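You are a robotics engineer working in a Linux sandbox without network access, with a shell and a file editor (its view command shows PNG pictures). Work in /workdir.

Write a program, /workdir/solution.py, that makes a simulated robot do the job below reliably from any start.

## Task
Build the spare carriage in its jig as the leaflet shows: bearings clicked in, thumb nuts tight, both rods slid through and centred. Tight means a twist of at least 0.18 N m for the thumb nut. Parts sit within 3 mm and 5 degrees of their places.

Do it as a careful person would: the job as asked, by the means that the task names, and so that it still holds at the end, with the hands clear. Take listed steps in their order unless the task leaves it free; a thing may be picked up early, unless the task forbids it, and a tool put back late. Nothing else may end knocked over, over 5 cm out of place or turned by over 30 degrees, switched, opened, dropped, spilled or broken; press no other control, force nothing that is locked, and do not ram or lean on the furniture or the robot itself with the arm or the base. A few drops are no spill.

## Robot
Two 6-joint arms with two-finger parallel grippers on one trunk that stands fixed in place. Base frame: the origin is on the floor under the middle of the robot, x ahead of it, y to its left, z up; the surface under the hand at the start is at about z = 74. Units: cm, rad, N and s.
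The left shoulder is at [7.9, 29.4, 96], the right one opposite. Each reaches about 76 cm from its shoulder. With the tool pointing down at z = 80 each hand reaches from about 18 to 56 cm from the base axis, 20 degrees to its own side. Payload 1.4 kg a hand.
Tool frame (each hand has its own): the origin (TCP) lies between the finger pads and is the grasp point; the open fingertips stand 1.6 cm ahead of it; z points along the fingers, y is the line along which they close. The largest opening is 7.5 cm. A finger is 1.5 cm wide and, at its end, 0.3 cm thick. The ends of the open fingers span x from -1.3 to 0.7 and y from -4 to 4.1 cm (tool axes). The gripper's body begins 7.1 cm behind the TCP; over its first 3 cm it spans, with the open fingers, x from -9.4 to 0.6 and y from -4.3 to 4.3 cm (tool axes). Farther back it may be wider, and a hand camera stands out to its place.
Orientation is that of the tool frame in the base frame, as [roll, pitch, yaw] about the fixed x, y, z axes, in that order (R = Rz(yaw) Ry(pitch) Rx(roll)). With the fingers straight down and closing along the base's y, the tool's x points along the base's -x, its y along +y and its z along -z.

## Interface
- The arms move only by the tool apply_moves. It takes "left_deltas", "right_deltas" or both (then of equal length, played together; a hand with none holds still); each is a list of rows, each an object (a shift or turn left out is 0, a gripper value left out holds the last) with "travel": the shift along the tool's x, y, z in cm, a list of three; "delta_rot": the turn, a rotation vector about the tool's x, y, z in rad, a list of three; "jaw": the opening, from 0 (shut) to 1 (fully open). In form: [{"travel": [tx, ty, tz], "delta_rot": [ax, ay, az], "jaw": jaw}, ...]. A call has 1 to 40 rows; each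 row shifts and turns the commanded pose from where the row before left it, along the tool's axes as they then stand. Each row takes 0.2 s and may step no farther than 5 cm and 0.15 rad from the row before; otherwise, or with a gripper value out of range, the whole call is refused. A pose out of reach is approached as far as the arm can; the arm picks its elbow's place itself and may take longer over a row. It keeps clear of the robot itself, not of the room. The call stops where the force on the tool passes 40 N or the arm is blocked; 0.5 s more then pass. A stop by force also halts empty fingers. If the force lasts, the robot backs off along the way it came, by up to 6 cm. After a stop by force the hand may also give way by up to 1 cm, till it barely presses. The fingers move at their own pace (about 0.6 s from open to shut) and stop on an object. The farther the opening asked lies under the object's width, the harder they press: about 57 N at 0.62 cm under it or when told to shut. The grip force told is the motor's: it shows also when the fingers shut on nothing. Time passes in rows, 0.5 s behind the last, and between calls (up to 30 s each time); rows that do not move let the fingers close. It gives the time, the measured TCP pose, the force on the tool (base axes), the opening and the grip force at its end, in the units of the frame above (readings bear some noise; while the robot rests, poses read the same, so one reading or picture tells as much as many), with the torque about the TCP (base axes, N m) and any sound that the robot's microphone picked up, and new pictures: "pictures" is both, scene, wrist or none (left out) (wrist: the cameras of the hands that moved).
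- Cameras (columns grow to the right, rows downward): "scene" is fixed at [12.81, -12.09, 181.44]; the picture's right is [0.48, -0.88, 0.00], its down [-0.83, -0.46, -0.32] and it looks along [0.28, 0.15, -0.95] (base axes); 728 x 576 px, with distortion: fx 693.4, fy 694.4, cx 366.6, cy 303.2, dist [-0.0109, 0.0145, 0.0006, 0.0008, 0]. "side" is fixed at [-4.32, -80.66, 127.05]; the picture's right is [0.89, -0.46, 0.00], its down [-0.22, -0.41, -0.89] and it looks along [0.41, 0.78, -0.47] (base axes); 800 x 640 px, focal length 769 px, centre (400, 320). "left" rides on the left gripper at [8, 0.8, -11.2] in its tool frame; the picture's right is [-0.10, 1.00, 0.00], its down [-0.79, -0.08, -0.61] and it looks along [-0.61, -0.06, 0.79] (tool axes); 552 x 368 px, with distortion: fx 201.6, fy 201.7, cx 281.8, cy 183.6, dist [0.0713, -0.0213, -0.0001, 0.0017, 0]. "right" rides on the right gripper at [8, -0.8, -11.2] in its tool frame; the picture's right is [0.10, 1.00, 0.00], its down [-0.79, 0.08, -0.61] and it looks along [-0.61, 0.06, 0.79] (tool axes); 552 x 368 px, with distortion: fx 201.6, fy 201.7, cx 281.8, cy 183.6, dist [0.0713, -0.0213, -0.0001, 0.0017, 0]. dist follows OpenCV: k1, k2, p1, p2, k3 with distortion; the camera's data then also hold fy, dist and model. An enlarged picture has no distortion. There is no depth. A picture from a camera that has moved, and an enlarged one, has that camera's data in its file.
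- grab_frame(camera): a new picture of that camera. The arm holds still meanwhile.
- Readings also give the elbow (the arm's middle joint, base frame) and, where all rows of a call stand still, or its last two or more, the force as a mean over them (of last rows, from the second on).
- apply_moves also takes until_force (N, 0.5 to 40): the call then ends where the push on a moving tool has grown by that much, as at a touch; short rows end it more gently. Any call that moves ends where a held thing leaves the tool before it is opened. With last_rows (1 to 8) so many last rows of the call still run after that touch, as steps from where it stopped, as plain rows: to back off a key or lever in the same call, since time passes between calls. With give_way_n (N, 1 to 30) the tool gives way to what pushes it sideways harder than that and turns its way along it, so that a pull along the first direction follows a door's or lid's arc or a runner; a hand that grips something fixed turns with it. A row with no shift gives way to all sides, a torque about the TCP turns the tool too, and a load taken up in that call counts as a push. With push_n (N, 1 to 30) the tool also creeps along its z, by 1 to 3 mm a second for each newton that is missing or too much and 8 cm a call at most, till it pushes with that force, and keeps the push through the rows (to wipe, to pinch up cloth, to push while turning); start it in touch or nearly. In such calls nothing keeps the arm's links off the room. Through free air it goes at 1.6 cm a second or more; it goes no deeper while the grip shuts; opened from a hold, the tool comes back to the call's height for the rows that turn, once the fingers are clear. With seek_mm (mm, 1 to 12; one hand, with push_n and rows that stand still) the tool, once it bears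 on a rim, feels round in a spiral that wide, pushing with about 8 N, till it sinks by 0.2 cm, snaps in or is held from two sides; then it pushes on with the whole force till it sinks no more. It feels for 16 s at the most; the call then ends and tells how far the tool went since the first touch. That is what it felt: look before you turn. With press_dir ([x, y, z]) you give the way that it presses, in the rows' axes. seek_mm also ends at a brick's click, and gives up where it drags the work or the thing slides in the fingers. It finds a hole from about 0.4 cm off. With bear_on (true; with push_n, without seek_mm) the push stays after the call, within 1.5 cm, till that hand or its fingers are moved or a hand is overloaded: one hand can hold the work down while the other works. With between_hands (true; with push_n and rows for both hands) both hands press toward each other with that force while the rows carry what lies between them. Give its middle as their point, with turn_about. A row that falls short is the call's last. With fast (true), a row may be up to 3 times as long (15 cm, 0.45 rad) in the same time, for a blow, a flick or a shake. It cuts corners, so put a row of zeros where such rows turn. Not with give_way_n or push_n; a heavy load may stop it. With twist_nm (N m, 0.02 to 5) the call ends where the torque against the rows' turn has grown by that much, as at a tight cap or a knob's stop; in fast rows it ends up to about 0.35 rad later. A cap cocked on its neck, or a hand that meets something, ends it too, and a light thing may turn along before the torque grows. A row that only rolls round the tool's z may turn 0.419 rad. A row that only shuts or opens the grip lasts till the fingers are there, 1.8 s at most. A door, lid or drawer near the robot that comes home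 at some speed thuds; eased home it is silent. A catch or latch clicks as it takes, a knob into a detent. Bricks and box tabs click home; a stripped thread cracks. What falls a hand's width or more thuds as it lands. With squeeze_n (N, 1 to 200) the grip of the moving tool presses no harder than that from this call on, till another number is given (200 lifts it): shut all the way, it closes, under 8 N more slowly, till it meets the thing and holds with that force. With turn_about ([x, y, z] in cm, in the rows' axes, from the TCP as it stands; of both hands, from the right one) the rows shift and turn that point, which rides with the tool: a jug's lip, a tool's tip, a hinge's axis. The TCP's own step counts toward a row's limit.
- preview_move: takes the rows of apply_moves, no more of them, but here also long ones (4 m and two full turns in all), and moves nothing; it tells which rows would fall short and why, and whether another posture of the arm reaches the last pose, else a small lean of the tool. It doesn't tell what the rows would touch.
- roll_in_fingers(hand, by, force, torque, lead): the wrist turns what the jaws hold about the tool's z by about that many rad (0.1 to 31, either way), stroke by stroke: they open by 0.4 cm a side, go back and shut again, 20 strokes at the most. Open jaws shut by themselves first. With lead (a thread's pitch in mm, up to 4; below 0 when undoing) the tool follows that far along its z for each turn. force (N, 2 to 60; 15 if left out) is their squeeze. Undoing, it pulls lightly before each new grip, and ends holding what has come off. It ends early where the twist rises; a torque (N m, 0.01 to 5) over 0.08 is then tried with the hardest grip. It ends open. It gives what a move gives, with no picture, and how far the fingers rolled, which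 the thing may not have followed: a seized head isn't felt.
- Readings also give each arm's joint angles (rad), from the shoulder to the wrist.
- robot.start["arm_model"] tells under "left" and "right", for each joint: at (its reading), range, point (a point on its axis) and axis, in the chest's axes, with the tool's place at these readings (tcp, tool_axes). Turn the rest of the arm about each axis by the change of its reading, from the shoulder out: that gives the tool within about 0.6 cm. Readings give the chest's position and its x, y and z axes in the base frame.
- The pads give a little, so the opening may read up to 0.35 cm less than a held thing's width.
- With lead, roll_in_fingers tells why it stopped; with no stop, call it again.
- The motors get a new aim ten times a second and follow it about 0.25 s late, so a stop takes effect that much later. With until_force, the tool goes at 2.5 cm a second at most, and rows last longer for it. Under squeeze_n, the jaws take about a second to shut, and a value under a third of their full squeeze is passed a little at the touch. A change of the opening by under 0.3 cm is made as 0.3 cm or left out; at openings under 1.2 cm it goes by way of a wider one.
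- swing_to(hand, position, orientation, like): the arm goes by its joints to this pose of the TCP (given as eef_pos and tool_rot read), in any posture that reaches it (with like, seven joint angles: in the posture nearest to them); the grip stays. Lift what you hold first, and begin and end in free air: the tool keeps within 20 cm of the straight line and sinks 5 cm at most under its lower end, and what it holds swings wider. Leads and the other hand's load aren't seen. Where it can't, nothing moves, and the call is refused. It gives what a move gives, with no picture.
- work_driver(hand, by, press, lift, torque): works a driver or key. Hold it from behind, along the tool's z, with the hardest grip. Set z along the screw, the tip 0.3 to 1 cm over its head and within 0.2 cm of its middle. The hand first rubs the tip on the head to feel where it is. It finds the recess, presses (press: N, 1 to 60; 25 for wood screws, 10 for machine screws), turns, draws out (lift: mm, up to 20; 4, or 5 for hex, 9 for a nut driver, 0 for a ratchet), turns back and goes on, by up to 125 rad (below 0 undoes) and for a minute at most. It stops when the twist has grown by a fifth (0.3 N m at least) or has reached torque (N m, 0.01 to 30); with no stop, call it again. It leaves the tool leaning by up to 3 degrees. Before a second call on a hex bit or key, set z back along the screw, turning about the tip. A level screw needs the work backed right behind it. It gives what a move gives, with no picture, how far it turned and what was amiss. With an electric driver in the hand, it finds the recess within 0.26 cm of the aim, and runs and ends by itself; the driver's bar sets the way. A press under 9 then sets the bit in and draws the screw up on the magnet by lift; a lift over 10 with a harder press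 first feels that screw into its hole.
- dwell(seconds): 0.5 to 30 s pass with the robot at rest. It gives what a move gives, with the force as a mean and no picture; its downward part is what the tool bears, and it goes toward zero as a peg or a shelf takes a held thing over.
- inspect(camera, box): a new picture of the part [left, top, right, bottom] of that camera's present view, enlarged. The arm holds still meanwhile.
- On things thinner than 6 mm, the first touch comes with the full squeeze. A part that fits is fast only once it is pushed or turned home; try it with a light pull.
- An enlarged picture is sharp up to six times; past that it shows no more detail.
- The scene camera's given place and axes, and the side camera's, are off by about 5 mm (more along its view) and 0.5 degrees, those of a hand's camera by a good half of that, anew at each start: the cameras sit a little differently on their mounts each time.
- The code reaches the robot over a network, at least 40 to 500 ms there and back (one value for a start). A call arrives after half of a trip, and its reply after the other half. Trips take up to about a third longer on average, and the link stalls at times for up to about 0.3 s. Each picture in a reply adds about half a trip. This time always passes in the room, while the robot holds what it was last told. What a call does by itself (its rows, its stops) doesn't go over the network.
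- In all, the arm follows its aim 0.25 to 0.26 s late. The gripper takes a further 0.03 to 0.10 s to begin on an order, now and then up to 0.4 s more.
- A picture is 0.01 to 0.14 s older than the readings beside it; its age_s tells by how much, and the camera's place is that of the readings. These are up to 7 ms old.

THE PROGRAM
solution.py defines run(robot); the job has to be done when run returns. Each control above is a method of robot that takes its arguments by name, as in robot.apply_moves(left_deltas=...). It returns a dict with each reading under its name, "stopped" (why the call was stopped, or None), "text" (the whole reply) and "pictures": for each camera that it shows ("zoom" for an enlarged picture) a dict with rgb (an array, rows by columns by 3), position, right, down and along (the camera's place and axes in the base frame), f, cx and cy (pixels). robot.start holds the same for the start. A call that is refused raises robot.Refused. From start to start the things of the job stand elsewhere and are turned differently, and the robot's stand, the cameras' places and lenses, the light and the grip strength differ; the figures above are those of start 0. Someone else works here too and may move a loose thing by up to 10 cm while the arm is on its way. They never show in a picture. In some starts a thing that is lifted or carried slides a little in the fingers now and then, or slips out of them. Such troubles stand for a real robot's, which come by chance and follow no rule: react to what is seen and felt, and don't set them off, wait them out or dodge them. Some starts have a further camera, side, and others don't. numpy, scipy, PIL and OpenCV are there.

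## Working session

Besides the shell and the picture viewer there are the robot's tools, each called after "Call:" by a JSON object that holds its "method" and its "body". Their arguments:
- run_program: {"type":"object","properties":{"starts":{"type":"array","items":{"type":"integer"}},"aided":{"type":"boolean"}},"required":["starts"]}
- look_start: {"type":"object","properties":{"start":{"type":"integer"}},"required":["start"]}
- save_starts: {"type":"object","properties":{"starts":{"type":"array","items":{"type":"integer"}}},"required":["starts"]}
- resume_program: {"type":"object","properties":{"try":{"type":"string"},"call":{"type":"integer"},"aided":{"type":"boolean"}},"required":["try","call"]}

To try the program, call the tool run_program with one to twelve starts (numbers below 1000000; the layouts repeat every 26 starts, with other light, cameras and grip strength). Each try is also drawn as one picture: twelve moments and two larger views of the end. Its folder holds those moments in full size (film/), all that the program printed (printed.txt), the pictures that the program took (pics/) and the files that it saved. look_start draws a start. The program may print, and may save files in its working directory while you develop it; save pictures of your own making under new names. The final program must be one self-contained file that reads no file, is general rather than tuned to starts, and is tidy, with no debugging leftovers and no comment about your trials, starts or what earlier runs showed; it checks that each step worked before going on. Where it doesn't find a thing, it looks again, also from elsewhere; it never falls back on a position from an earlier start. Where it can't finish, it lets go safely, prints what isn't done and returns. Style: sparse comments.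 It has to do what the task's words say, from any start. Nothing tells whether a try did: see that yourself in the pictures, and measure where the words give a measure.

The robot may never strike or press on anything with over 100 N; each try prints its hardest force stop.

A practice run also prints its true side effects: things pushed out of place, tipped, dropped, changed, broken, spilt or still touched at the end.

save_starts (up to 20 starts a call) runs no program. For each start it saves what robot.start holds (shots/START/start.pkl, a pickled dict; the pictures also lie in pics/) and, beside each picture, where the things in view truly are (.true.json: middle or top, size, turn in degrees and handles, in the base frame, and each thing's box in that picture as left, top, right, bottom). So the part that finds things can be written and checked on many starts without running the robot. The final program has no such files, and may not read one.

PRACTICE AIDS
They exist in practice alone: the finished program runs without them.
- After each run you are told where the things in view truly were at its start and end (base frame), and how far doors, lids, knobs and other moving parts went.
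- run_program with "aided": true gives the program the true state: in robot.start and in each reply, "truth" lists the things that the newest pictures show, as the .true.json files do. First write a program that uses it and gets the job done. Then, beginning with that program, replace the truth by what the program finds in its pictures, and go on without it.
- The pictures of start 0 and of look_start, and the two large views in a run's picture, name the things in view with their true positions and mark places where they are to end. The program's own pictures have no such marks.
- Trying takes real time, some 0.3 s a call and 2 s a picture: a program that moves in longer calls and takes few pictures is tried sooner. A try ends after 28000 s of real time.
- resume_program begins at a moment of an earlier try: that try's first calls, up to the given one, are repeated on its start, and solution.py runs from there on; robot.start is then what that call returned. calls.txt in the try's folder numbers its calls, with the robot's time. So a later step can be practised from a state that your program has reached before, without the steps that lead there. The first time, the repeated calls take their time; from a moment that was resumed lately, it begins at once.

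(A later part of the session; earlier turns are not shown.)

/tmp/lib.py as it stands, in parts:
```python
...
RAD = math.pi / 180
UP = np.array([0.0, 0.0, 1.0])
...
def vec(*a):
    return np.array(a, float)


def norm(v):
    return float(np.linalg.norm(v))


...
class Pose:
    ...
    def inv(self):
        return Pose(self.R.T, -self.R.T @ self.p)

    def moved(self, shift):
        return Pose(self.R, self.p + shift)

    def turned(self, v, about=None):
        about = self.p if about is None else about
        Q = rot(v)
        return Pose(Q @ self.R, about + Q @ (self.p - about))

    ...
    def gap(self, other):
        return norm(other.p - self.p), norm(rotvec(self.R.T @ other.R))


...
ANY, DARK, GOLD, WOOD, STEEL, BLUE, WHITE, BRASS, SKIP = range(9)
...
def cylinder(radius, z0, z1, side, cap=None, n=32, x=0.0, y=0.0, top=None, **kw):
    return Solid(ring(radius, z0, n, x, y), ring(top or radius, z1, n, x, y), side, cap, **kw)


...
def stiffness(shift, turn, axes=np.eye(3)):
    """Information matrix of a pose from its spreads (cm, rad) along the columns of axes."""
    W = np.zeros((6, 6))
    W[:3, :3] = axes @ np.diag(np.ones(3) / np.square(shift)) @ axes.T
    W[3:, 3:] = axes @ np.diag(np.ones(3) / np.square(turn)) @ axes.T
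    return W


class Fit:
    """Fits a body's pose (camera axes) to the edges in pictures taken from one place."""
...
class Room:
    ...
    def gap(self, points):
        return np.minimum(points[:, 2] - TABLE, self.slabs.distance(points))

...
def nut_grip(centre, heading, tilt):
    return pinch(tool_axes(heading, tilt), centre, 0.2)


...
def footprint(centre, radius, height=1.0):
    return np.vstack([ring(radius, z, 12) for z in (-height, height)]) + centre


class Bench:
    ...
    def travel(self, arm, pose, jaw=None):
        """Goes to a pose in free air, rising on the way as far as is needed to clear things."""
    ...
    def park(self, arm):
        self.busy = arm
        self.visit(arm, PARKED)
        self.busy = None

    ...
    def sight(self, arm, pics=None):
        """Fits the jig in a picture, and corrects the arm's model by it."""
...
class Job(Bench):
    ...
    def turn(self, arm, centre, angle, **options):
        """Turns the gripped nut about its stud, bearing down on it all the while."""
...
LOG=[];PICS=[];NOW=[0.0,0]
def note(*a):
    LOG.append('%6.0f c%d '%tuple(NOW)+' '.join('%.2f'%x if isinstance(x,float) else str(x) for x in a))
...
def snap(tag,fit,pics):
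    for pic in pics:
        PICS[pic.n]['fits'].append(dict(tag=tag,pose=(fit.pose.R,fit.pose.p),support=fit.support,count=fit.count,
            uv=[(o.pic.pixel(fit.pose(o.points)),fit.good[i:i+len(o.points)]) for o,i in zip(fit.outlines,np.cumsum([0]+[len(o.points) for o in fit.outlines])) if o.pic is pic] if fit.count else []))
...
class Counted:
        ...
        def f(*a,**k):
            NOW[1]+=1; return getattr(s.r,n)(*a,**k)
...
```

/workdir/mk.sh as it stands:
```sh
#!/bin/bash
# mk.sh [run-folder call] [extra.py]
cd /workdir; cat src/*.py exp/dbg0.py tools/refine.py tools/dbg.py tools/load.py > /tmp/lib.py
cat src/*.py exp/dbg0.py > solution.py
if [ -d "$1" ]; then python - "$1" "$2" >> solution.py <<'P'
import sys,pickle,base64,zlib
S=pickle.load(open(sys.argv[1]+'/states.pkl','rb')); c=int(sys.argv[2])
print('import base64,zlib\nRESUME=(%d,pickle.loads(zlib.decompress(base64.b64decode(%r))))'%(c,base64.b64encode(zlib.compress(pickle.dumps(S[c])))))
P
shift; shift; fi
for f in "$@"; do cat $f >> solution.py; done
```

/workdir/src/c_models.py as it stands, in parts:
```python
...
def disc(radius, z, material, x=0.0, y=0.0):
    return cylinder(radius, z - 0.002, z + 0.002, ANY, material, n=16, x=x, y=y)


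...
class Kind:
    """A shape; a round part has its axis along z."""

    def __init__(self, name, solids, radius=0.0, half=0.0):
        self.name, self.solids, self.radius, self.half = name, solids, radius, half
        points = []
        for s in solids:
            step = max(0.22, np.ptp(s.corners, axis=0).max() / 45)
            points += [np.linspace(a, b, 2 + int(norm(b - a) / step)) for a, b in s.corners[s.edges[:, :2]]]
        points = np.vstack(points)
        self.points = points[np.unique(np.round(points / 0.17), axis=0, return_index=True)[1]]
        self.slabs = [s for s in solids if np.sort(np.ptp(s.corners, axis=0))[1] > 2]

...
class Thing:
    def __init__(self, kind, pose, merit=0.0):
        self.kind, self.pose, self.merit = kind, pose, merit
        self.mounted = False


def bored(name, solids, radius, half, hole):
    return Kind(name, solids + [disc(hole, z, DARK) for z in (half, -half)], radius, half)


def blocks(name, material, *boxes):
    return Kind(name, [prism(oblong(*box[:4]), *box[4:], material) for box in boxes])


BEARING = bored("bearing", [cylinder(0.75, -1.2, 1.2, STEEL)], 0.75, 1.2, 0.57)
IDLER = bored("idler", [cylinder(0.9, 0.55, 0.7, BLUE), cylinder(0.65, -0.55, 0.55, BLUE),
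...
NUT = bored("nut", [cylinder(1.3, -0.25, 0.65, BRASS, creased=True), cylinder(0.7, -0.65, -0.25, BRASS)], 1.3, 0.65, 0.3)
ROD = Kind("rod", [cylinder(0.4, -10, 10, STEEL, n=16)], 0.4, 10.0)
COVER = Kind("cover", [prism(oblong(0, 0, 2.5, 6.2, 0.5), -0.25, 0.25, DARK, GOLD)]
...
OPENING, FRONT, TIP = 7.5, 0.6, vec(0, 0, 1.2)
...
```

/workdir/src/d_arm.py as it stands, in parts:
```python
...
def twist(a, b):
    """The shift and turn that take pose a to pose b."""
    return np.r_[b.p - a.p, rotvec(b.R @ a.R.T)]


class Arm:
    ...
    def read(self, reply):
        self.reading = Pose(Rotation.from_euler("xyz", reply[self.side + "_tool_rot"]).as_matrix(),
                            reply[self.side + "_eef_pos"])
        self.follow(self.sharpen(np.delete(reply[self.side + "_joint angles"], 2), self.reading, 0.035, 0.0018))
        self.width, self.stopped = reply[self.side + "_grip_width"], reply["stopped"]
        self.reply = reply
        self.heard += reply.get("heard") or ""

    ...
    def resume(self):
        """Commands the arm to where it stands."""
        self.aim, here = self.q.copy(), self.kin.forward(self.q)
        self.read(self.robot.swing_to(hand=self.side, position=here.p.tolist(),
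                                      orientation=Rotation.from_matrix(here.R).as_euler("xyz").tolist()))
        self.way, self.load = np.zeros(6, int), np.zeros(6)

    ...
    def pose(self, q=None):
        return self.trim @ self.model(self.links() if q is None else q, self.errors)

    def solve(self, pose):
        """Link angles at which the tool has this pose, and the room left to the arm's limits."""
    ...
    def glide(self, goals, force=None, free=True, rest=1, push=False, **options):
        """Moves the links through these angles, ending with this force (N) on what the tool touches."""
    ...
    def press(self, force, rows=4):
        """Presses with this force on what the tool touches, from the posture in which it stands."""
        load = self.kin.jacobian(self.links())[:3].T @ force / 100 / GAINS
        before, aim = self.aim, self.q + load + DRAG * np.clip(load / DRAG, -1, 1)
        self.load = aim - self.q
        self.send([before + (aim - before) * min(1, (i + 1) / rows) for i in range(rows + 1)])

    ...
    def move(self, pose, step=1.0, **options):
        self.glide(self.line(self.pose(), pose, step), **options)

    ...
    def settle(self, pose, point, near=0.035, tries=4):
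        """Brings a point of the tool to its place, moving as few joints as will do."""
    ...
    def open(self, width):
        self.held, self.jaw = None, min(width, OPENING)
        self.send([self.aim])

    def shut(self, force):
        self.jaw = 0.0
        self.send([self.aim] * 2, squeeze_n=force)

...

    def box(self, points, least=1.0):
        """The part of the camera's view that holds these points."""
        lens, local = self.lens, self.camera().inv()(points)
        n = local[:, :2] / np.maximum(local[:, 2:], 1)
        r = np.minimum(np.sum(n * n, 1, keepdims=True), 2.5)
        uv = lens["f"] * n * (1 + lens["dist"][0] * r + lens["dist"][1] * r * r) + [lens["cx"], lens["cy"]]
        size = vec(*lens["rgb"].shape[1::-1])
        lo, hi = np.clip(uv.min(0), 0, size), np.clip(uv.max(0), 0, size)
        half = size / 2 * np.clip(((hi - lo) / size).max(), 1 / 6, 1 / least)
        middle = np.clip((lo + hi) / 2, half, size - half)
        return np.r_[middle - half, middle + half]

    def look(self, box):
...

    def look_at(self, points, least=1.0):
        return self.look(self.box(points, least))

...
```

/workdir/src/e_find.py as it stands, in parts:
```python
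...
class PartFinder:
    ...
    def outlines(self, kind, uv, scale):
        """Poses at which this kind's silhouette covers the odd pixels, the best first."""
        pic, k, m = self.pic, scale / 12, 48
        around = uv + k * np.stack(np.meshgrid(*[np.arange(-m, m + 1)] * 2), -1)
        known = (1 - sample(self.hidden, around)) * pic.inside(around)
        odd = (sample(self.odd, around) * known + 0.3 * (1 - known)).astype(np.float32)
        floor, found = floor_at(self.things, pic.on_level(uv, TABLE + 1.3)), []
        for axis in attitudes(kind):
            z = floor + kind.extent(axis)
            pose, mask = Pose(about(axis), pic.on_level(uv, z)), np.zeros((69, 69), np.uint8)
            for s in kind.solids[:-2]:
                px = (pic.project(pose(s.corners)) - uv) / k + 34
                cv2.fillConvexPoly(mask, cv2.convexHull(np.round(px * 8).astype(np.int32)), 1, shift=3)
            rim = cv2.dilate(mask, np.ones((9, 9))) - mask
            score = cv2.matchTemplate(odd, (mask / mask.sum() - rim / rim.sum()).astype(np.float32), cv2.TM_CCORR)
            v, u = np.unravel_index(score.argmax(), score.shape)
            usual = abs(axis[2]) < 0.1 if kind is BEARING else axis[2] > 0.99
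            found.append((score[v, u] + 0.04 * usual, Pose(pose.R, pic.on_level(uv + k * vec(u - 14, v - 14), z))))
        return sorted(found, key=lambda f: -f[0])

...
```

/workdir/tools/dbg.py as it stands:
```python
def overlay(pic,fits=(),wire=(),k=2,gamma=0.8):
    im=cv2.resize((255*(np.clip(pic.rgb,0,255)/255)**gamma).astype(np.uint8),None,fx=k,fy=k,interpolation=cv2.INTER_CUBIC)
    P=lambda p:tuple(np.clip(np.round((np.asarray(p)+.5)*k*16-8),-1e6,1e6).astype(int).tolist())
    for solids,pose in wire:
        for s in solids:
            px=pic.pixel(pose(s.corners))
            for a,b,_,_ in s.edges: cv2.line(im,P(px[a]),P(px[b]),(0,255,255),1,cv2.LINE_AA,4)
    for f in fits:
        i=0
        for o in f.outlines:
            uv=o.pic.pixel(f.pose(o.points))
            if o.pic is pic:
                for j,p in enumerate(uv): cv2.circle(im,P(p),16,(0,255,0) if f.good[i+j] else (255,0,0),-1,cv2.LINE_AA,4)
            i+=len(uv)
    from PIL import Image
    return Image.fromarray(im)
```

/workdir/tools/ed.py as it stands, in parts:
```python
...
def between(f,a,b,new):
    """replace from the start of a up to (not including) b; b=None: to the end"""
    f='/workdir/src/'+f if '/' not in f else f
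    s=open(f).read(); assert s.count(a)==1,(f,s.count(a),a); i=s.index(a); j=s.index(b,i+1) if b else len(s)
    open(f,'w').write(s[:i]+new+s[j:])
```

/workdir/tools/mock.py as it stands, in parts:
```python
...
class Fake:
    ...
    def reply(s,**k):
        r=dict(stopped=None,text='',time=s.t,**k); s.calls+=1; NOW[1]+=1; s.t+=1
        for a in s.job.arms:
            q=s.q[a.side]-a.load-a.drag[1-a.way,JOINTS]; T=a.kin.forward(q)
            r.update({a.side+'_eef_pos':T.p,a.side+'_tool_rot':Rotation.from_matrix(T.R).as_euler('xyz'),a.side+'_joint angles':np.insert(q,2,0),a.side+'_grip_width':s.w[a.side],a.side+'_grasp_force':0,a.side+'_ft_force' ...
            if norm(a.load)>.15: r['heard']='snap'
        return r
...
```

```bash
cd /workdir; cat tools/ed.py; cat > /tmp/e.py <<'E'
import sys; sys.path.insert(0,'tools')
from ed import *
between('src/c_models.py','def bored(','def blocks(','''def ends(radius, half, material):
    return [disc(radius, z, material) for z in (half, -half)]


''')
E
python - <<'E'
import re
s=open('/workdir/src/c_models.py').read()
a=s.index('def bored('); b=s.index('def blocks(')
s=s[:a]+s[b:]
a=s.index('BEARING = bored'); b=s.index('ROD = Kind')
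s=s[:a]+'''BEARING = Kind("bearing", [cylinder(0.75, -1.19, 1.19, STEEL), disc(0.57, 1.2, DARK), disc(0.57, -1.2, DARK)], 0.75, 1.2)
IDLER = Kind("idler", [cylinder(0.9, 0.55, 0.7, BLUE, creased=True), cylinder(0.62, -0.55, 0.55, BLUE),
                       cylinder(0.9, -0.7, -0.55, BLUE, creased=True)], 0.9, 0.7)
SPACER = Kind("spacer", [cylinder(0.7, -0.98, 0.98, WHITE, creased=True)], 0.7, 1.0)
NUT = Kind("nut", [cylinder(1.272, -0.21, 0.61, BRASS), cylinder(0.67, -0.65, -0.21, BRASS),
                   disc(0.327, 0.65, ANY), disc(0.327, -0.65, ANY)], 1.3, 0.65, zoom=3.3)
'''+s[b:]
s=s.replace('''    def __init__(self, name, solids, radius=0.0, half=0.0):
        self.name, self.solids, self.radius, self.half = name, solids, radius, half''','''    def __init__(self, name, solids, radius=0.0, half=0.0, zoom=6.0):
        self.name, self.solids, self.radius, self.half, self.zoom = name, solids, radius, half, zoom''')
s=s.replace('ROD = Kind("rod", [cylinder(0.4, -10, 10, STEEL, n=16)], 0.4, 10.0)','ROD = Kind("rod", [cylinder(0.4, -9.93, 9.93, STEEL, n=16)], 0.4, 10.0)')
open('/workdir/src/c_models.py','w').write(s)
s=open('/workdir/src/e_find.py').read().replace('for s in kind.solids[:-2]:','for s in kind.solids:'); open('/workdir/src/e_find.py','w').write(s)
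s=open('/workdir/src/d_arm.py').read()
s=s.replace('def box(self, points, least=1.0):','def box(self, points, zoom):').replace('1 / 6, 1 / least)','1 / zoom, 1)').replace('''    def look_at(self, points, least=1.0):
        return self.look(self.box(points, least))''','''    def look_at(self, points, zoom=6.0):
        return self.look(self.box(points, zoom))''')
open('/workdir/src/d_arm.py','w').write(s)
E
cat > exp/x2.py <<'E'
def main(job,extra):
    self=job; nut=[t for t in job.things if t.kind is NUT and t.mounted][0]; seat=nut.pose
    arm=job.right; job.busy=None; tilt,first,last=5*RAD,129.76*RAD,-70*RAD
    job.park(job.left)
    arm.resume()
    def height():
        pic=arm.look_at(footprint(seat.p,2.2,1.3),3.3); scale=pic.f/norm(seat.p-pic.pose.p)
        fits=[Fit([pic],NUT.solids,pic.pose.inv()@seat.moved(h*UP),stiffness(vec(.1,.1,.3),.02,pic.pose.R.T),[pic.hand],reaches=(.2*scale,.1*scale,3,2.5)) for h in (0,.3,.6)]
        fit=max(fits,key=lambda f:f.support); snap('nut',fit,[pic]); p=(pic.pose@fit.pose).p
        note('nut',[round(f.support,2) for f in fits],job.jig.inv()(p)); return p[2]
    self.travel(arm,nut_grip(seat.p,first,tilt).moved(4.5*UP),3.8); self.sight(arm)
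    arm.move(nut_grip(seat.p,first,tilt).moved(1.5*UP))
    def back(c,a):
        arm.press(0*UP,2); arm.open(3.8)
        now=a+twist(nut_grip(c,a,tilt),arm.pose())[5]
        arm.glide([arm.solve(nut_grip(c,now+(first-now)*s*s*(3-2*s),tilt))[0] for s in np.linspace(0,1,math.ceil(abs(first-now)/.12)+2)])
    def take(sq):
        c=vec(*seat.p[:2],height()); tool=nut_grip(c,first,tilt)
        arm.settle(tool,TIP,.15,2) if arm.pose().gap(tool)[0]<.6 else arm.move(tool,.5)
        arm.shut(sq); note('grip',sq,arm.reply['right_grasp_force'],arm.width); return c
    for k in range(7):
        c=take(12); self.turn(arm,c,last-first,twist_nm=.25); st=arm.stopped or 'twist' in ' '.join(LOG[-4:]).lower()
        back(c,30*RAD)
        if st: break
    for sq in (6,12,20,30,45,200,200):
        c=take(sq); start=arm.pose()
        for k in range(1,15):
            try: arm.glide([arm.solve(start.turned(-.04*k*UP,c))[0]],-2*UP,push=True)
            except Setback: pass
            note('  ',k,'%.3f'%twist(start,arm.pose())[5],'%.3f'%(arm.aim-arm.q)[5],arm.reply['right_moment'][2],arm.width,arm.heard)
        back(c,first)
    height()
E
./mk.sh runs/015_start1092 216 exp/x2.py
```

```text
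def sub(f,a,b):
    f='/workdir/src/'+f if '/' not in f else f
    s=open(f).read(); assert s.count(a)==1,(f,s.count(a),a); open(f,'w').write(s.replace(a,b))
def between(f,a,b,new):
    """replace from the start of a up to (not including) b; b=None: to the end"""
    f='/workdir/src/'+f if '/' not in f else f
    s=open(f).read(); assert s.count(a)==1,(f,s.count(a),a); i=s.index(a); j=s.index(b,i+1) if b else len(s)
    open(f,'w').write(s[:i]+new+s[j:])
```

Call:
{"method": "resume_program", "body": {"try": "015_start1092", "call": 216}}

```text
start 1092: the program ran to its end; ended at 832 s after 209 calls; force stops 0; side effects: pc nut1 is still touched; picture: runs/016_start1092/film.png
truly, at the start (base frame, cm): belt idler middle [59.3, 20.2, 74.7], turned -139.0 degrees; belt idler middle [37.8, 21.5, 74.7], turned -111.0 degrees; belt idler middle [56.9, 30.8, 74.7], turned -175.0 degrees; belt idler middle [27.3, 9.9, 74.7], turned -167.0 degrees; spacer middle [62.5, 12.4, 75.0], turned 130.0 degrees; spacer middle [58.0, -12.4, 75.0], turned -106.0 degrees; guide rod middle [35.5, -33.2, 76.0], turned -74.0 degrees; guide rod middle [39.8, -32.0, 76.0], turned -74.0 degrees; cover plate middle [36.6, 0.0, 75.6], turned -102.0 degrees; linear bearing middle [41.6, 30.7, 74.7], turned 147.0 degrees; linear bearing middle [29.8, -4.2, 74.7], turned -97.0 degrees; linear bearing middle [35.4, -14.5, 74.7], turned 53.0 degrees; linear bearing middle [43.7, 1.2, 74.7], turned 151.0 degrees; thumb nut middle [30.2, 26.4, 74.6], turned 30.0 degrees; thumb nut middle [66.7, 19.2, 74.6], turned -27.0 degrees; plate rest middle [36.6, 0.0, 74.7], turned -102.0 degrees
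truly, at the end (base frame, cm): belt idler middle [59.3, 20.2, 74.7], turned -139.0 degrees; belt idler middle [37.8, 21.5, 74.7], turned -111.0 degrees; belt idler middle [56.9, 30.8, 74.7], turned -175.0 degrees; belt idler middle [27.3, 9.9, 74.7], turned -167.0 degrees; spacer middle [48.1, -14.8, 77.3], turned 105.0 degrees; spacer middle [48.3, -5.2, 77.3], turned -97.0 degrees; guide rod middle [35.5, -33.2, 76.0], turned -74.0 degrees; guide rod middle [39.8, -32.0, 76.0], turned -74.0 degrees; cover plate middle [48.1, -10.0, 78.5], turned -91.0 degrees; linear bearing middle [41.6, 30.7, 74.7], turned 147.0 degrees; linear bearing middle [29.8, -4.2, 74.7], turned -97.0 degrees; linear bearing middle [35.4, -14.5, 74.7], turned 53.0 degrees; linear bearing middle [43.7, 1.2, 74.7], turned 151.0 degrees; thumb nut middle [30.2, 26.4, 74.6], turned 30.0 degrees; thumb nut middle [48.2, -5.2, 79.4], turned -83.0 degrees; carriage base middle [48.2, -10.0, 77.8], turned -91.0 degrees
```

```bash
cd /workdir && cat runs/016_start1092/log.txt | head -200; ls; ls src exp; wc -l src/*.py
```

```text
   452 c216 travel left [26. 48. 98.] rise 0 least 9.00
   454 c218 travel right [48.18 -5.95 85.29] rise 0 least 0.53
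   456 c220 sight right doubt 0.06 sup 0.76 819 [-0.12  0.11  0.07  0.08  0.16 -0.  ]
   459 c222 nut [0.95, 0.95, 0.94] [0.14 4.75 3.55]
   463 c225 grip 12 12.60 2.52
   473 c227 turn -3.49 did [-0.01  0.01  2.81] at [ 0.03 -0.27 -0.27] [-0.008, -0.035, 0.014, -0.021, 0.014, 0.024] [-0.06, 0.03, 0.09] 2.51
   486 c232 nut [0.94, 0.94, 0.94] [0.13 4.73 3.58]
   490 c234 grip 12 9.40 2.48
   503 c236 turn -3.49 did [0.01 0.02 2.81] at [-0.08 -0.25 -0.25] [-0.009, -0.044, 0.021, -0.029, 0.015, 0.028] [0.12, -0.17, 0.12] 2.48
   516 c241 nut [0.94, 0.95, 0.95] [0.11 4.75 3.49]
   519 c242 grip 12 14.60 2.52
   532 c244 turn -3.49 did [0.01 0.01 2.81] at [ 0.02 -0.2  -0.23] [-0.007, -0.045, 0.018, -0.02, 0.02, 0.023] [0.08, -0.09, 0.09] 2.52
   545 c249 nut [0.94, 0.96, 0.41] [0.08 4.74 3.37]
   547 c250 grip 12 9.80 2.51
   561 c252 turn -3.49 did [0.   0.01 2.8 ] at [-0.04 -0.29 -0.26] [-0.008, -0.037, 0.003, -0.015, 0.015, 0.02] [-0.03, 0.07, 0.08] 2.48
   574 c257 nut [0.97, 0.97, 0.45] [0.1  4.73 3.36]
   576 c258 grip 12 14.50 2.51
   589 c260 turn -3.49 did [-0.    0.02  2.81] at [-0.04 -0.35 -0.38] [-0.008, -0.037, 0.001, -0.012, 0.012, 0.031] [0.03, 0.03, 0.23] 2.51
   602 c265 nut [0.93, 0.93, 0.46] [0.06 4.69 3.26]
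   605 c266 grip 12 13.80 2.52
   617 c268 turn -3.49 did [-0.01  0.01  2.81] at [-0.03 -0.25 -0.47] [-0.01, -0.029, -0.018, 0.008, 0.012, 0.028] [-0.02, 0.13, 0.25] 2.50
   631 c273 nut [0.91, 0.93, 0.4] [0.05 4.73 3.33]
   633 c274 grip 12 13.50 2.52
   646 c276 turn -3.49 did [-0.    0.02  2.82] at [-0.11 -0.32 -0.54] [-0.008, -0.025, -0.023, 0.009, 0.013, 0.037] [-0.03, 0.05, 0.21] 2.48
   660 c281 nut [0.95, 0.96, 0.42] [0.03 4.68 3.3 ]
   663 c283 grip 6 5.30 2.56
   664 c284    1 -0.020 0.031 0.11 2.57 
   665 c285    2 -0.060 0.031 0.13 2.56 
   666 c286    3 -0.094 0.036 0.13 2.56 
   668 c287    4 -0.139 0.032 0.13 2.54 
   669 c288    5 -0.182 0.029 0.09 2.54 
   670 c289    6 -0.220 0.031 0.08 2.52 
   671 c290    7 -0.269 0.022 0.10 2.50 
   672 c291    8 -0.295 0.036 0.17 2.50 
   674 c292    9 -0.334 0.036 0.19 2.52 
   675 c293    10 -0.380 0.031 0.14 2.53 
   676 c294    11 -0.423 0.027 0.15 2.54 
   677 c295    12 -0.458 0.032 0.17 2.54 
   678 c296    13 -0.496 0.034 0.15 2.56 
   679 c297    14 -0.538 0.032 0.15 2.56 
   684 c301 nut [0.95, 0.96, 0.43] [0.02 4.68 3.32]
   686 c302 grip 12 13.50 2.52
   687 c303    1 -0.016 0.036 0.20 2.52 
   688 c304    2 -0.056 0.035 0.12 2.52 
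   690 c305    3 -0.095 0.035 0.14 2.52 
   691 c306    4 -0.139 0.032 0.15 2.51 
   692 c307    5 -0.183 0.029 0.14 2.50 
   693 c308    6 -0.222 0.029 0.11 2.48 
   694 c309    7 -0.257 0.035 0.16 2.48 
   695 c310    8 -0.292 0.039 0.24 2.48 
   696 c311    9 -0.330 0.041 0.28 2.48 
   697 c312    10 -0.365 0.045 0.27 2.50 
   698 c313    11 -0.412 0.039 0.22 2.50 
   700 c314    12 -0.449 0.041 0.23 2.51 
   701 c315    13 -0.490 0.041 0.20 2.52 
   702 c316    14 -0.536 0.033 0.21 2.52 
   707 c320 nut [0.95, 0.96, 0.42] [0.09 4.72 3.36]
   712 c323 grip 20 16.70 2.51
   713 c324    1 -0.015 0.036 0.19 2.51 
   714 c325    2 -0.048 0.043 0.21 2.51 
   715 c326    3 -0.090 0.041 0.19 2.51 
   716 c327    4 -0.137 0.034 0.14 2.50 
   717 c328    5 -0.175 0.035 0.13 2.50 
   718 c329    6 -0.224 0.026 0.11 2.48 
   719 c330    7 -0.252 0.038 0.21 2.47 
   720 c331    8 -0.290 0.040 0.23 2.46 
   722 c332    9 -0.328 0.043 0.30 2.46 
   723 c333    10 -0.361 0.050 0.38 2.46 
   724 c334    11 -0.394 0.056 0.36 2.47 
   725 c335    12 -0.435 0.055 0.27 2.48 
   726 c336    13 -0.486 0.044 0.30 2.50 
   727 c337    14 -0.529 0.041 0.24 2.51 
   732 c341 nut [0.92, 0.88, 0.36] [0.03 4.75 3.27]
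   736 c344 grip 30 26.80 2.50
   738 c345    1 -0.010 0.042 0.33 2.50 
   739 c346    2 -0.039 0.052 0.29 2.50 
   740 c347    3 -0.078 0.053 0.30 2.50 
   741 c348    4 -0.118 0.054 0.26 2.50 
   742 c349    5 -0.169 0.042 0.28 2.50 
   743 c350    6 -0.209 0.042 0.23 2.50 
   744 c351    7 -0.262 0.030 0.17 2.48 
   745 c352    8 -0.300 0.032 0.13 2.47 
   747 c353    9 -0.335 0.037 0.16 2.45 
   748 c354    10 -0.370 0.041 0.28 2.44 
   749 c355    11 -0.401 0.050 0.32 2.44 
   750 c356    12 -0.434 0.058 0.34 2.45 
   751 c357    13 -0.466 0.066 0.40 2.46 
   752 c358    14 -0.515 0.056 0.39 2.47 
   758 c362 nut [0.91, 0.9, 0.41] [0.04 4.71 3.26]
   762 c365 grip 45 43.70 2.46
   763 c366    1 -0.005 0.046 0.30 2.46 
   764 c367    2 -0.026 0.064 0.42 2.46 
   765 c368    3 -0.060 0.071 0.52 2.46 
   766 c369    4 -0.097 0.075 0.57 2.46 
   768 c370    5 -0.135 0.077 0.58 2.47 
   769 c371    6 -0.189 0.063 0.51 2.48 
   770 c372    7 -0.234 0.058 0.45 2.48 
   771 c373    8 -0.266 0.066 0.43 2.50 
   772 c374    9 -0.316 0.056 0.39 2.48 
   773 c375    10 -0.361 0.050 0.33 2.47 
   774 c376    11 -0.405 0.046 0.26 2.46 
   775 c377    12 -0.454 0.037 0.19 2.45 
   776 c378    13 -0.490 0.041 0.22 2.42 
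   778 c379    14 -0.522 0.049 0.28 2.42 
   783 c383 nut [0.91, 0.92, 0.42] [0.02 4.67 3.32]
   786 c386 grip 200 57.30 2.41
   788 c387    1 -0.010 0.040 0.27 2.41 
   789 c388    2 -0.028 0.063 0.51 2.41 
   790 c389    3 -0.051 0.080 0.57 2.41 
   791 c390    4 -0.088 0.084 0.66 2.41 
   792 c391    5 -0.128 0.084 0.66 2.42 
   793 c392    6 -0.164 0.087 0.65 2.42 
   794 c393    7 -0.206 0.085 0.70 2.42 
   795 c394    8 -0.237 0.094 0.77 2.42 
   796 c395    9 -0.271 0.100 0.78 2.42 
   798 c396    10 -0.312 0.099 0.76 2.42 
   799 c397    11 -0.356 0.094 0.76 2.45 
   800 c398    12 -0.400 0.089 0.67 2.46 
   801 c399    13 -0.443 0.086 0.63 2.47 
   802 c400    14 -0.485 0.084 0.57 2.47 
   807 c404 nut [0.88, 0.87, 0.36] [0.02 4.73 3.31]
   811 c407 grip 200 56.40 2.48
   812 c408    1 -0.007 0.045 0.31 2.48 
   813 c409    2 -0.030 0.060 0.44 2.48 
   814 c410    3 -0.070 0.062 0.43 2.47 
   816 c411    4 -0.110 0.061 0.37 2.47 
   817 c412    5 -0.163 0.049 0.29 2.45 
   818 c413    6 -0.207 0.045 0.26 2.42 
   819 c414    7 -0.245 0.044 0.32 2.42 
   820 c415    8 -0.262 0.067 0.39 2.42 
   821 c416    9 -0.291 0.079 0.63 2.42 
   822 c417    10 -0.321 0.089 0.65 2.42 
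   823 c418    11 -0.353 0.096 0.78 2.42 
   824 c419    12 -0.386 0.103 0.79 2.44 
   826 c420    13 -0.431 0.098 0.73 2.45 
   827 c421    14 -0.474 0.095 0.69 2.46 
   832 c425 nut [0.95, 0.41, 0.33] [0.13 4.59 3.24]
exp
mk.sh
pics
runs
shots
solution.py
src
start0
tools
exp:
dbg0.py
e1.py
e2.py
e3.py
e4.py
e5.py
h0.py
x1.py
x2.py

src:
a_geom.py
b_vision.py
c_models.py
d_arm.py
e_find.py
f_plan.py
g_bench.py
h_job.py
  162 src/a_geom.py
  295 src/b_vision.py
  100 src/c_models.py
  259 src/d_arm.py
  279 src/e_find.py
  163 src/f_plan.py
  277 src/g_bench.py
  476 src/h_job.py
 2011 total
```

```bash
cd /workdir && cat exp/x2.py; cat mk.sh; cat exp/dbg0.py
```

```text
def main(job,extra):
    self=job; nut=[t for t in job.things if t.kind is NUT and t.mounted][0]; seat=nut.pose
    arm=job.right; job.busy=None; tilt,first,last=5*RAD,129.76*RAD,-70*RAD
    job.park(job.left)
    arm.resume()
    def height():
        pic=arm.look_at(footprint(seat.p,2.2,1.3),3.3); scale=pic.f/norm(seat.p-pic.pose.p)
        fits=[Fit([pic],NUT.solids,pic.pose.inv()@seat.moved(h*UP),stiffness(vec(.1,.1,.3),.02,pic.pose.R.T),[pic.hand],reaches=(.2*scale,.1*scale,3,2.5)) for h in (0,.3,.6)]
        fit=max(fits,key=lambda f:f.support); snap('nut',fit,[pic]); p=(pic.pose@fit.pose).p
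        note('nut',[round(f.support,2) for f in fits],job.jig.inv()(p)); return p[2]
    self.travel(arm,nut_grip(seat.p,first,tilt).moved(4.5*UP),3.8); self.sight(arm)
    arm.move(nut_grip(seat.p,first,tilt).moved(1.5*UP))
    def back(c,a):
        arm.press(0*UP,2); arm.open(3.8)
        now=a+twist(nut_grip(c,a,tilt),arm.pose())[5]
        arm.glide([arm.solve(nut_grip(c,now+(first-now)*s*s*(3-2*s),tilt))[0] for s in np.linspace(0,1,math.ceil(abs(first-now)/.12)+2)])
    def take(sq):
        c=vec(*seat.p[:2],height()); tool=nut_grip(c,first,tilt)
        arm.settle(tool,TIP,.15,2) if arm.pose().gap(tool)[0]<.6 else arm.move(tool,.5)
        arm.shut(sq); note('grip',sq,arm.reply['right_grasp_force'],arm.width); return c
    for k in range(7):
        c=take(12); self.turn(arm,c,last-first,twist_nm=.25); st=arm.stopped or 'twist' in ' '.join(LOG[-4:]).lower()
        back(c,30*RAD)
        if st: break
    for sq in (6,12,20,30,45,200,200):
        c=take(sq); start=arm.pose()
        for k in range(1,15):
            try: arm.glide([arm.solve(start.turned(-.04*k*UP,c))[0]],-2*UP,push=True)
            except Setback: pass
            note('  ',k,'%.3f'%twist(start,arm.pose())[5],'%.3f'%(arm.aim-arm.q)[5],arm.reply['right_moment'][2],arm.width,arm.heard)
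        back(c,first)
    height()
#!/bin/bash
# mk.sh [run-folder call] [extra.py]
cd /workdir; cat src/*.py exp/dbg0.py tools/refine.py tools/dbg.py tools/load.py > /tmp/lib.py
cat src/*.py exp/dbg0.py > solution.py
if [ -d "$1" ]; then python - "$1" "$2" >> solution.py <<'P'
import sys,pickle,base64,zlib
S=pickle.load(open(sys.argv[1]+'/states.pkl','rb')); c=int(sys.argv[2])
print('import base64,zlib\nRESUME=(%d,pickle.loads(zlib.decompress(base64.b64decode(%r))))'%(c,base64.b64encode(zlib.compress(pickle.dumps(S[c])))))
P
shift; shift; fi
for f in "$@"; do cat $f >> solution.py; done
import pickle,time,os
np.set_printoptions(precision=2,suppress=True,linewidth=220)
LOG=[];PICS=[];NOW=[0.0,0]
def note(*a):
    LOG.append('%6.0f c%d '%tuple(NOW)+' '.join('%.2f'%x if isinstance(x,float) else str(x) for x in a))
TR=[]
def trace(arm,n):
    r=arm.reply; NOW[0]=r["time"]
    TR.append(dict(t=r['time'],side=arm.side,n=n,q=arm.q.copy(),aim=arm.aim.copy(),way=arm.way.copy(),load=arm.load.copy(),drag=arm.drag.copy(),w=arm.width,g=r[arm.side+'_grasp_force'],F=r[arm.side+'_ft_force'],M=r[arm.side+'_moment'],p=arm.pose().p))
    extra=[l for l in r['text'].split('\n') if not l.startswith(('left_','right_','time','chest')) and 'joints allow' not in l]
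    if extra: note('   text',arm.side,' | '.join(extra)[:260])
def keep(arm,pic):
    pic.n=len(PICS)
    PICS.append(dict(t=NOW[0],side=arm.side,rgb=pic.rgb.astype(np.uint8),f=pic.f,c=pic.c,pose=(pic.pose.R,pic.pose.p),links=pic.links,tint=pic.tint,width=arm.width,eye=(arm.eye.R,arm.eye.p),hold=(arm.hold.R,arm.hold.p),held=arm.held and arm.held.kind.name,fits=[]))
def snap(tag,fit,pics):
    for pic in pics:
        PICS[pic.n]['fits'].append(dict(tag=tag,pose=(fit.pose.R,fit.pose.p),support=fit.support,count=fit.count,
            uv=[(o.pic.pixel(fit.pose(o.points)),fit.good[i:i+len(o.points)]) for o,i in zip(fit.outlines,np.cumsum([0]+[len(o.points) for o in fit.outlines])) if o.pic is pic] if fit.count else []))
def dump():
    open('log.txt','w').write('\n'.join(LOG)+'\n'); pickle.dump(dict(pics=PICS,trace=TR),open('log.pkl','wb'))
class Counted:
    def __init__(s,r): s.r=r; s.start=r.start; s.Refused=r.Refused
    def __getattr__(s,n):
        def f(*a,**k):
            NOW[1]+=1; return getattr(s.r,n)(*a,**k)
        return f
def plain(x,job):
    if isinstance(x,Pose): return ('Pose',x.R,x.p)
    if isinstance(x,Thing): return ('Thing',job.things.index(x))
    if isinstance(x,Arm): return ('Arm',x.side)
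    if isinstance(x,Solid): return ('Solid',x.__dict__)
    return x
def unplain(x,job):
    if isinstance(x,tuple) and x and isinstance(x[0],str):
        if x[0]=='Pose': return Pose(x[1],x[2])
        if x[0]=='Thing': return job.things[x[1]]
        if x[0]=='Arm': return getattr(job,x[1])
        if x[0]=='Solid': s=Solid.__new__(Solid); s.__dict__.update(x[1]); return s
    return x
STATES={}
def checkpoint(job,tag,**k):
    note('CHECKPOINT',tag,'call',NOW[1])
    STATES[NOW[1]]=copy.deepcopy(dict(tag=tag,t=NOW[0],extra={a:plain(b,job) for a,b in k.items()},things=[(t.kind.name,t.pose.R,t.pose.p,t.merit,t.mounted) for t in job.things],
        job={a:plain(b,job) for a,b in job.__dict__.items() if a not in('things','arms','left','right')},
        arms=[{a:plain(b,job) for a,b in arm.__dict__.items() if a not in('robot','kin','reply')}|{'base':arm.kin.base} for arm in job.arms]))
    STATES[NOW[1]]['arms']=[a|{'lens':{k:(v if k!='rgb' else np.zeros((368,552,0))) for k,v in a['lens'].items()}} for a in STATES[NOW[1]]['arms']]
    pickle.dump(STATES,open('states.pkl','wb'))
def restore(robot,S):
    job=Job.__new__(Job); K={k.name:k for k in globals().values() if isinstance(k,Kind)}; job.things=[]
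    for n,R,p,m,mo in S['things']:
        t=Thing(K[n],Pose(R,p),m); t.mounted=mo; job.things.append(t)
    job.arms=job.right,job.left=Arm.__new__(Arm),Arm.__new__(Arm)
    for arm,d in zip(job.arms,S['arms']):
        arm.__dict__.update({a:unplain(b,job) for a,b in d.items()}); arm.robot=robot; arm.kin=Kinematics(arm.side,d['base'])
    job.__dict__.update({a:unplain(b,job) for a,b in S['job'].items()})
    return job,{a:unplain(b,job) for a,b in S['extra'].items()}
RESUME=None
def run(robot):
    import traceback
    robot=Counted(robot)
    try:
        if RESUME:
            job,extra=restore(robot,RESUME[1]); NOW[:]=RESUME[1]['t'],RESUME[0]
        else: job,extra=Job(robot),{}
        main(job,extra)
    except Exception:
        note(traceback.format_exc())
    finally: dump()
def main(job,extra): job.build()
```

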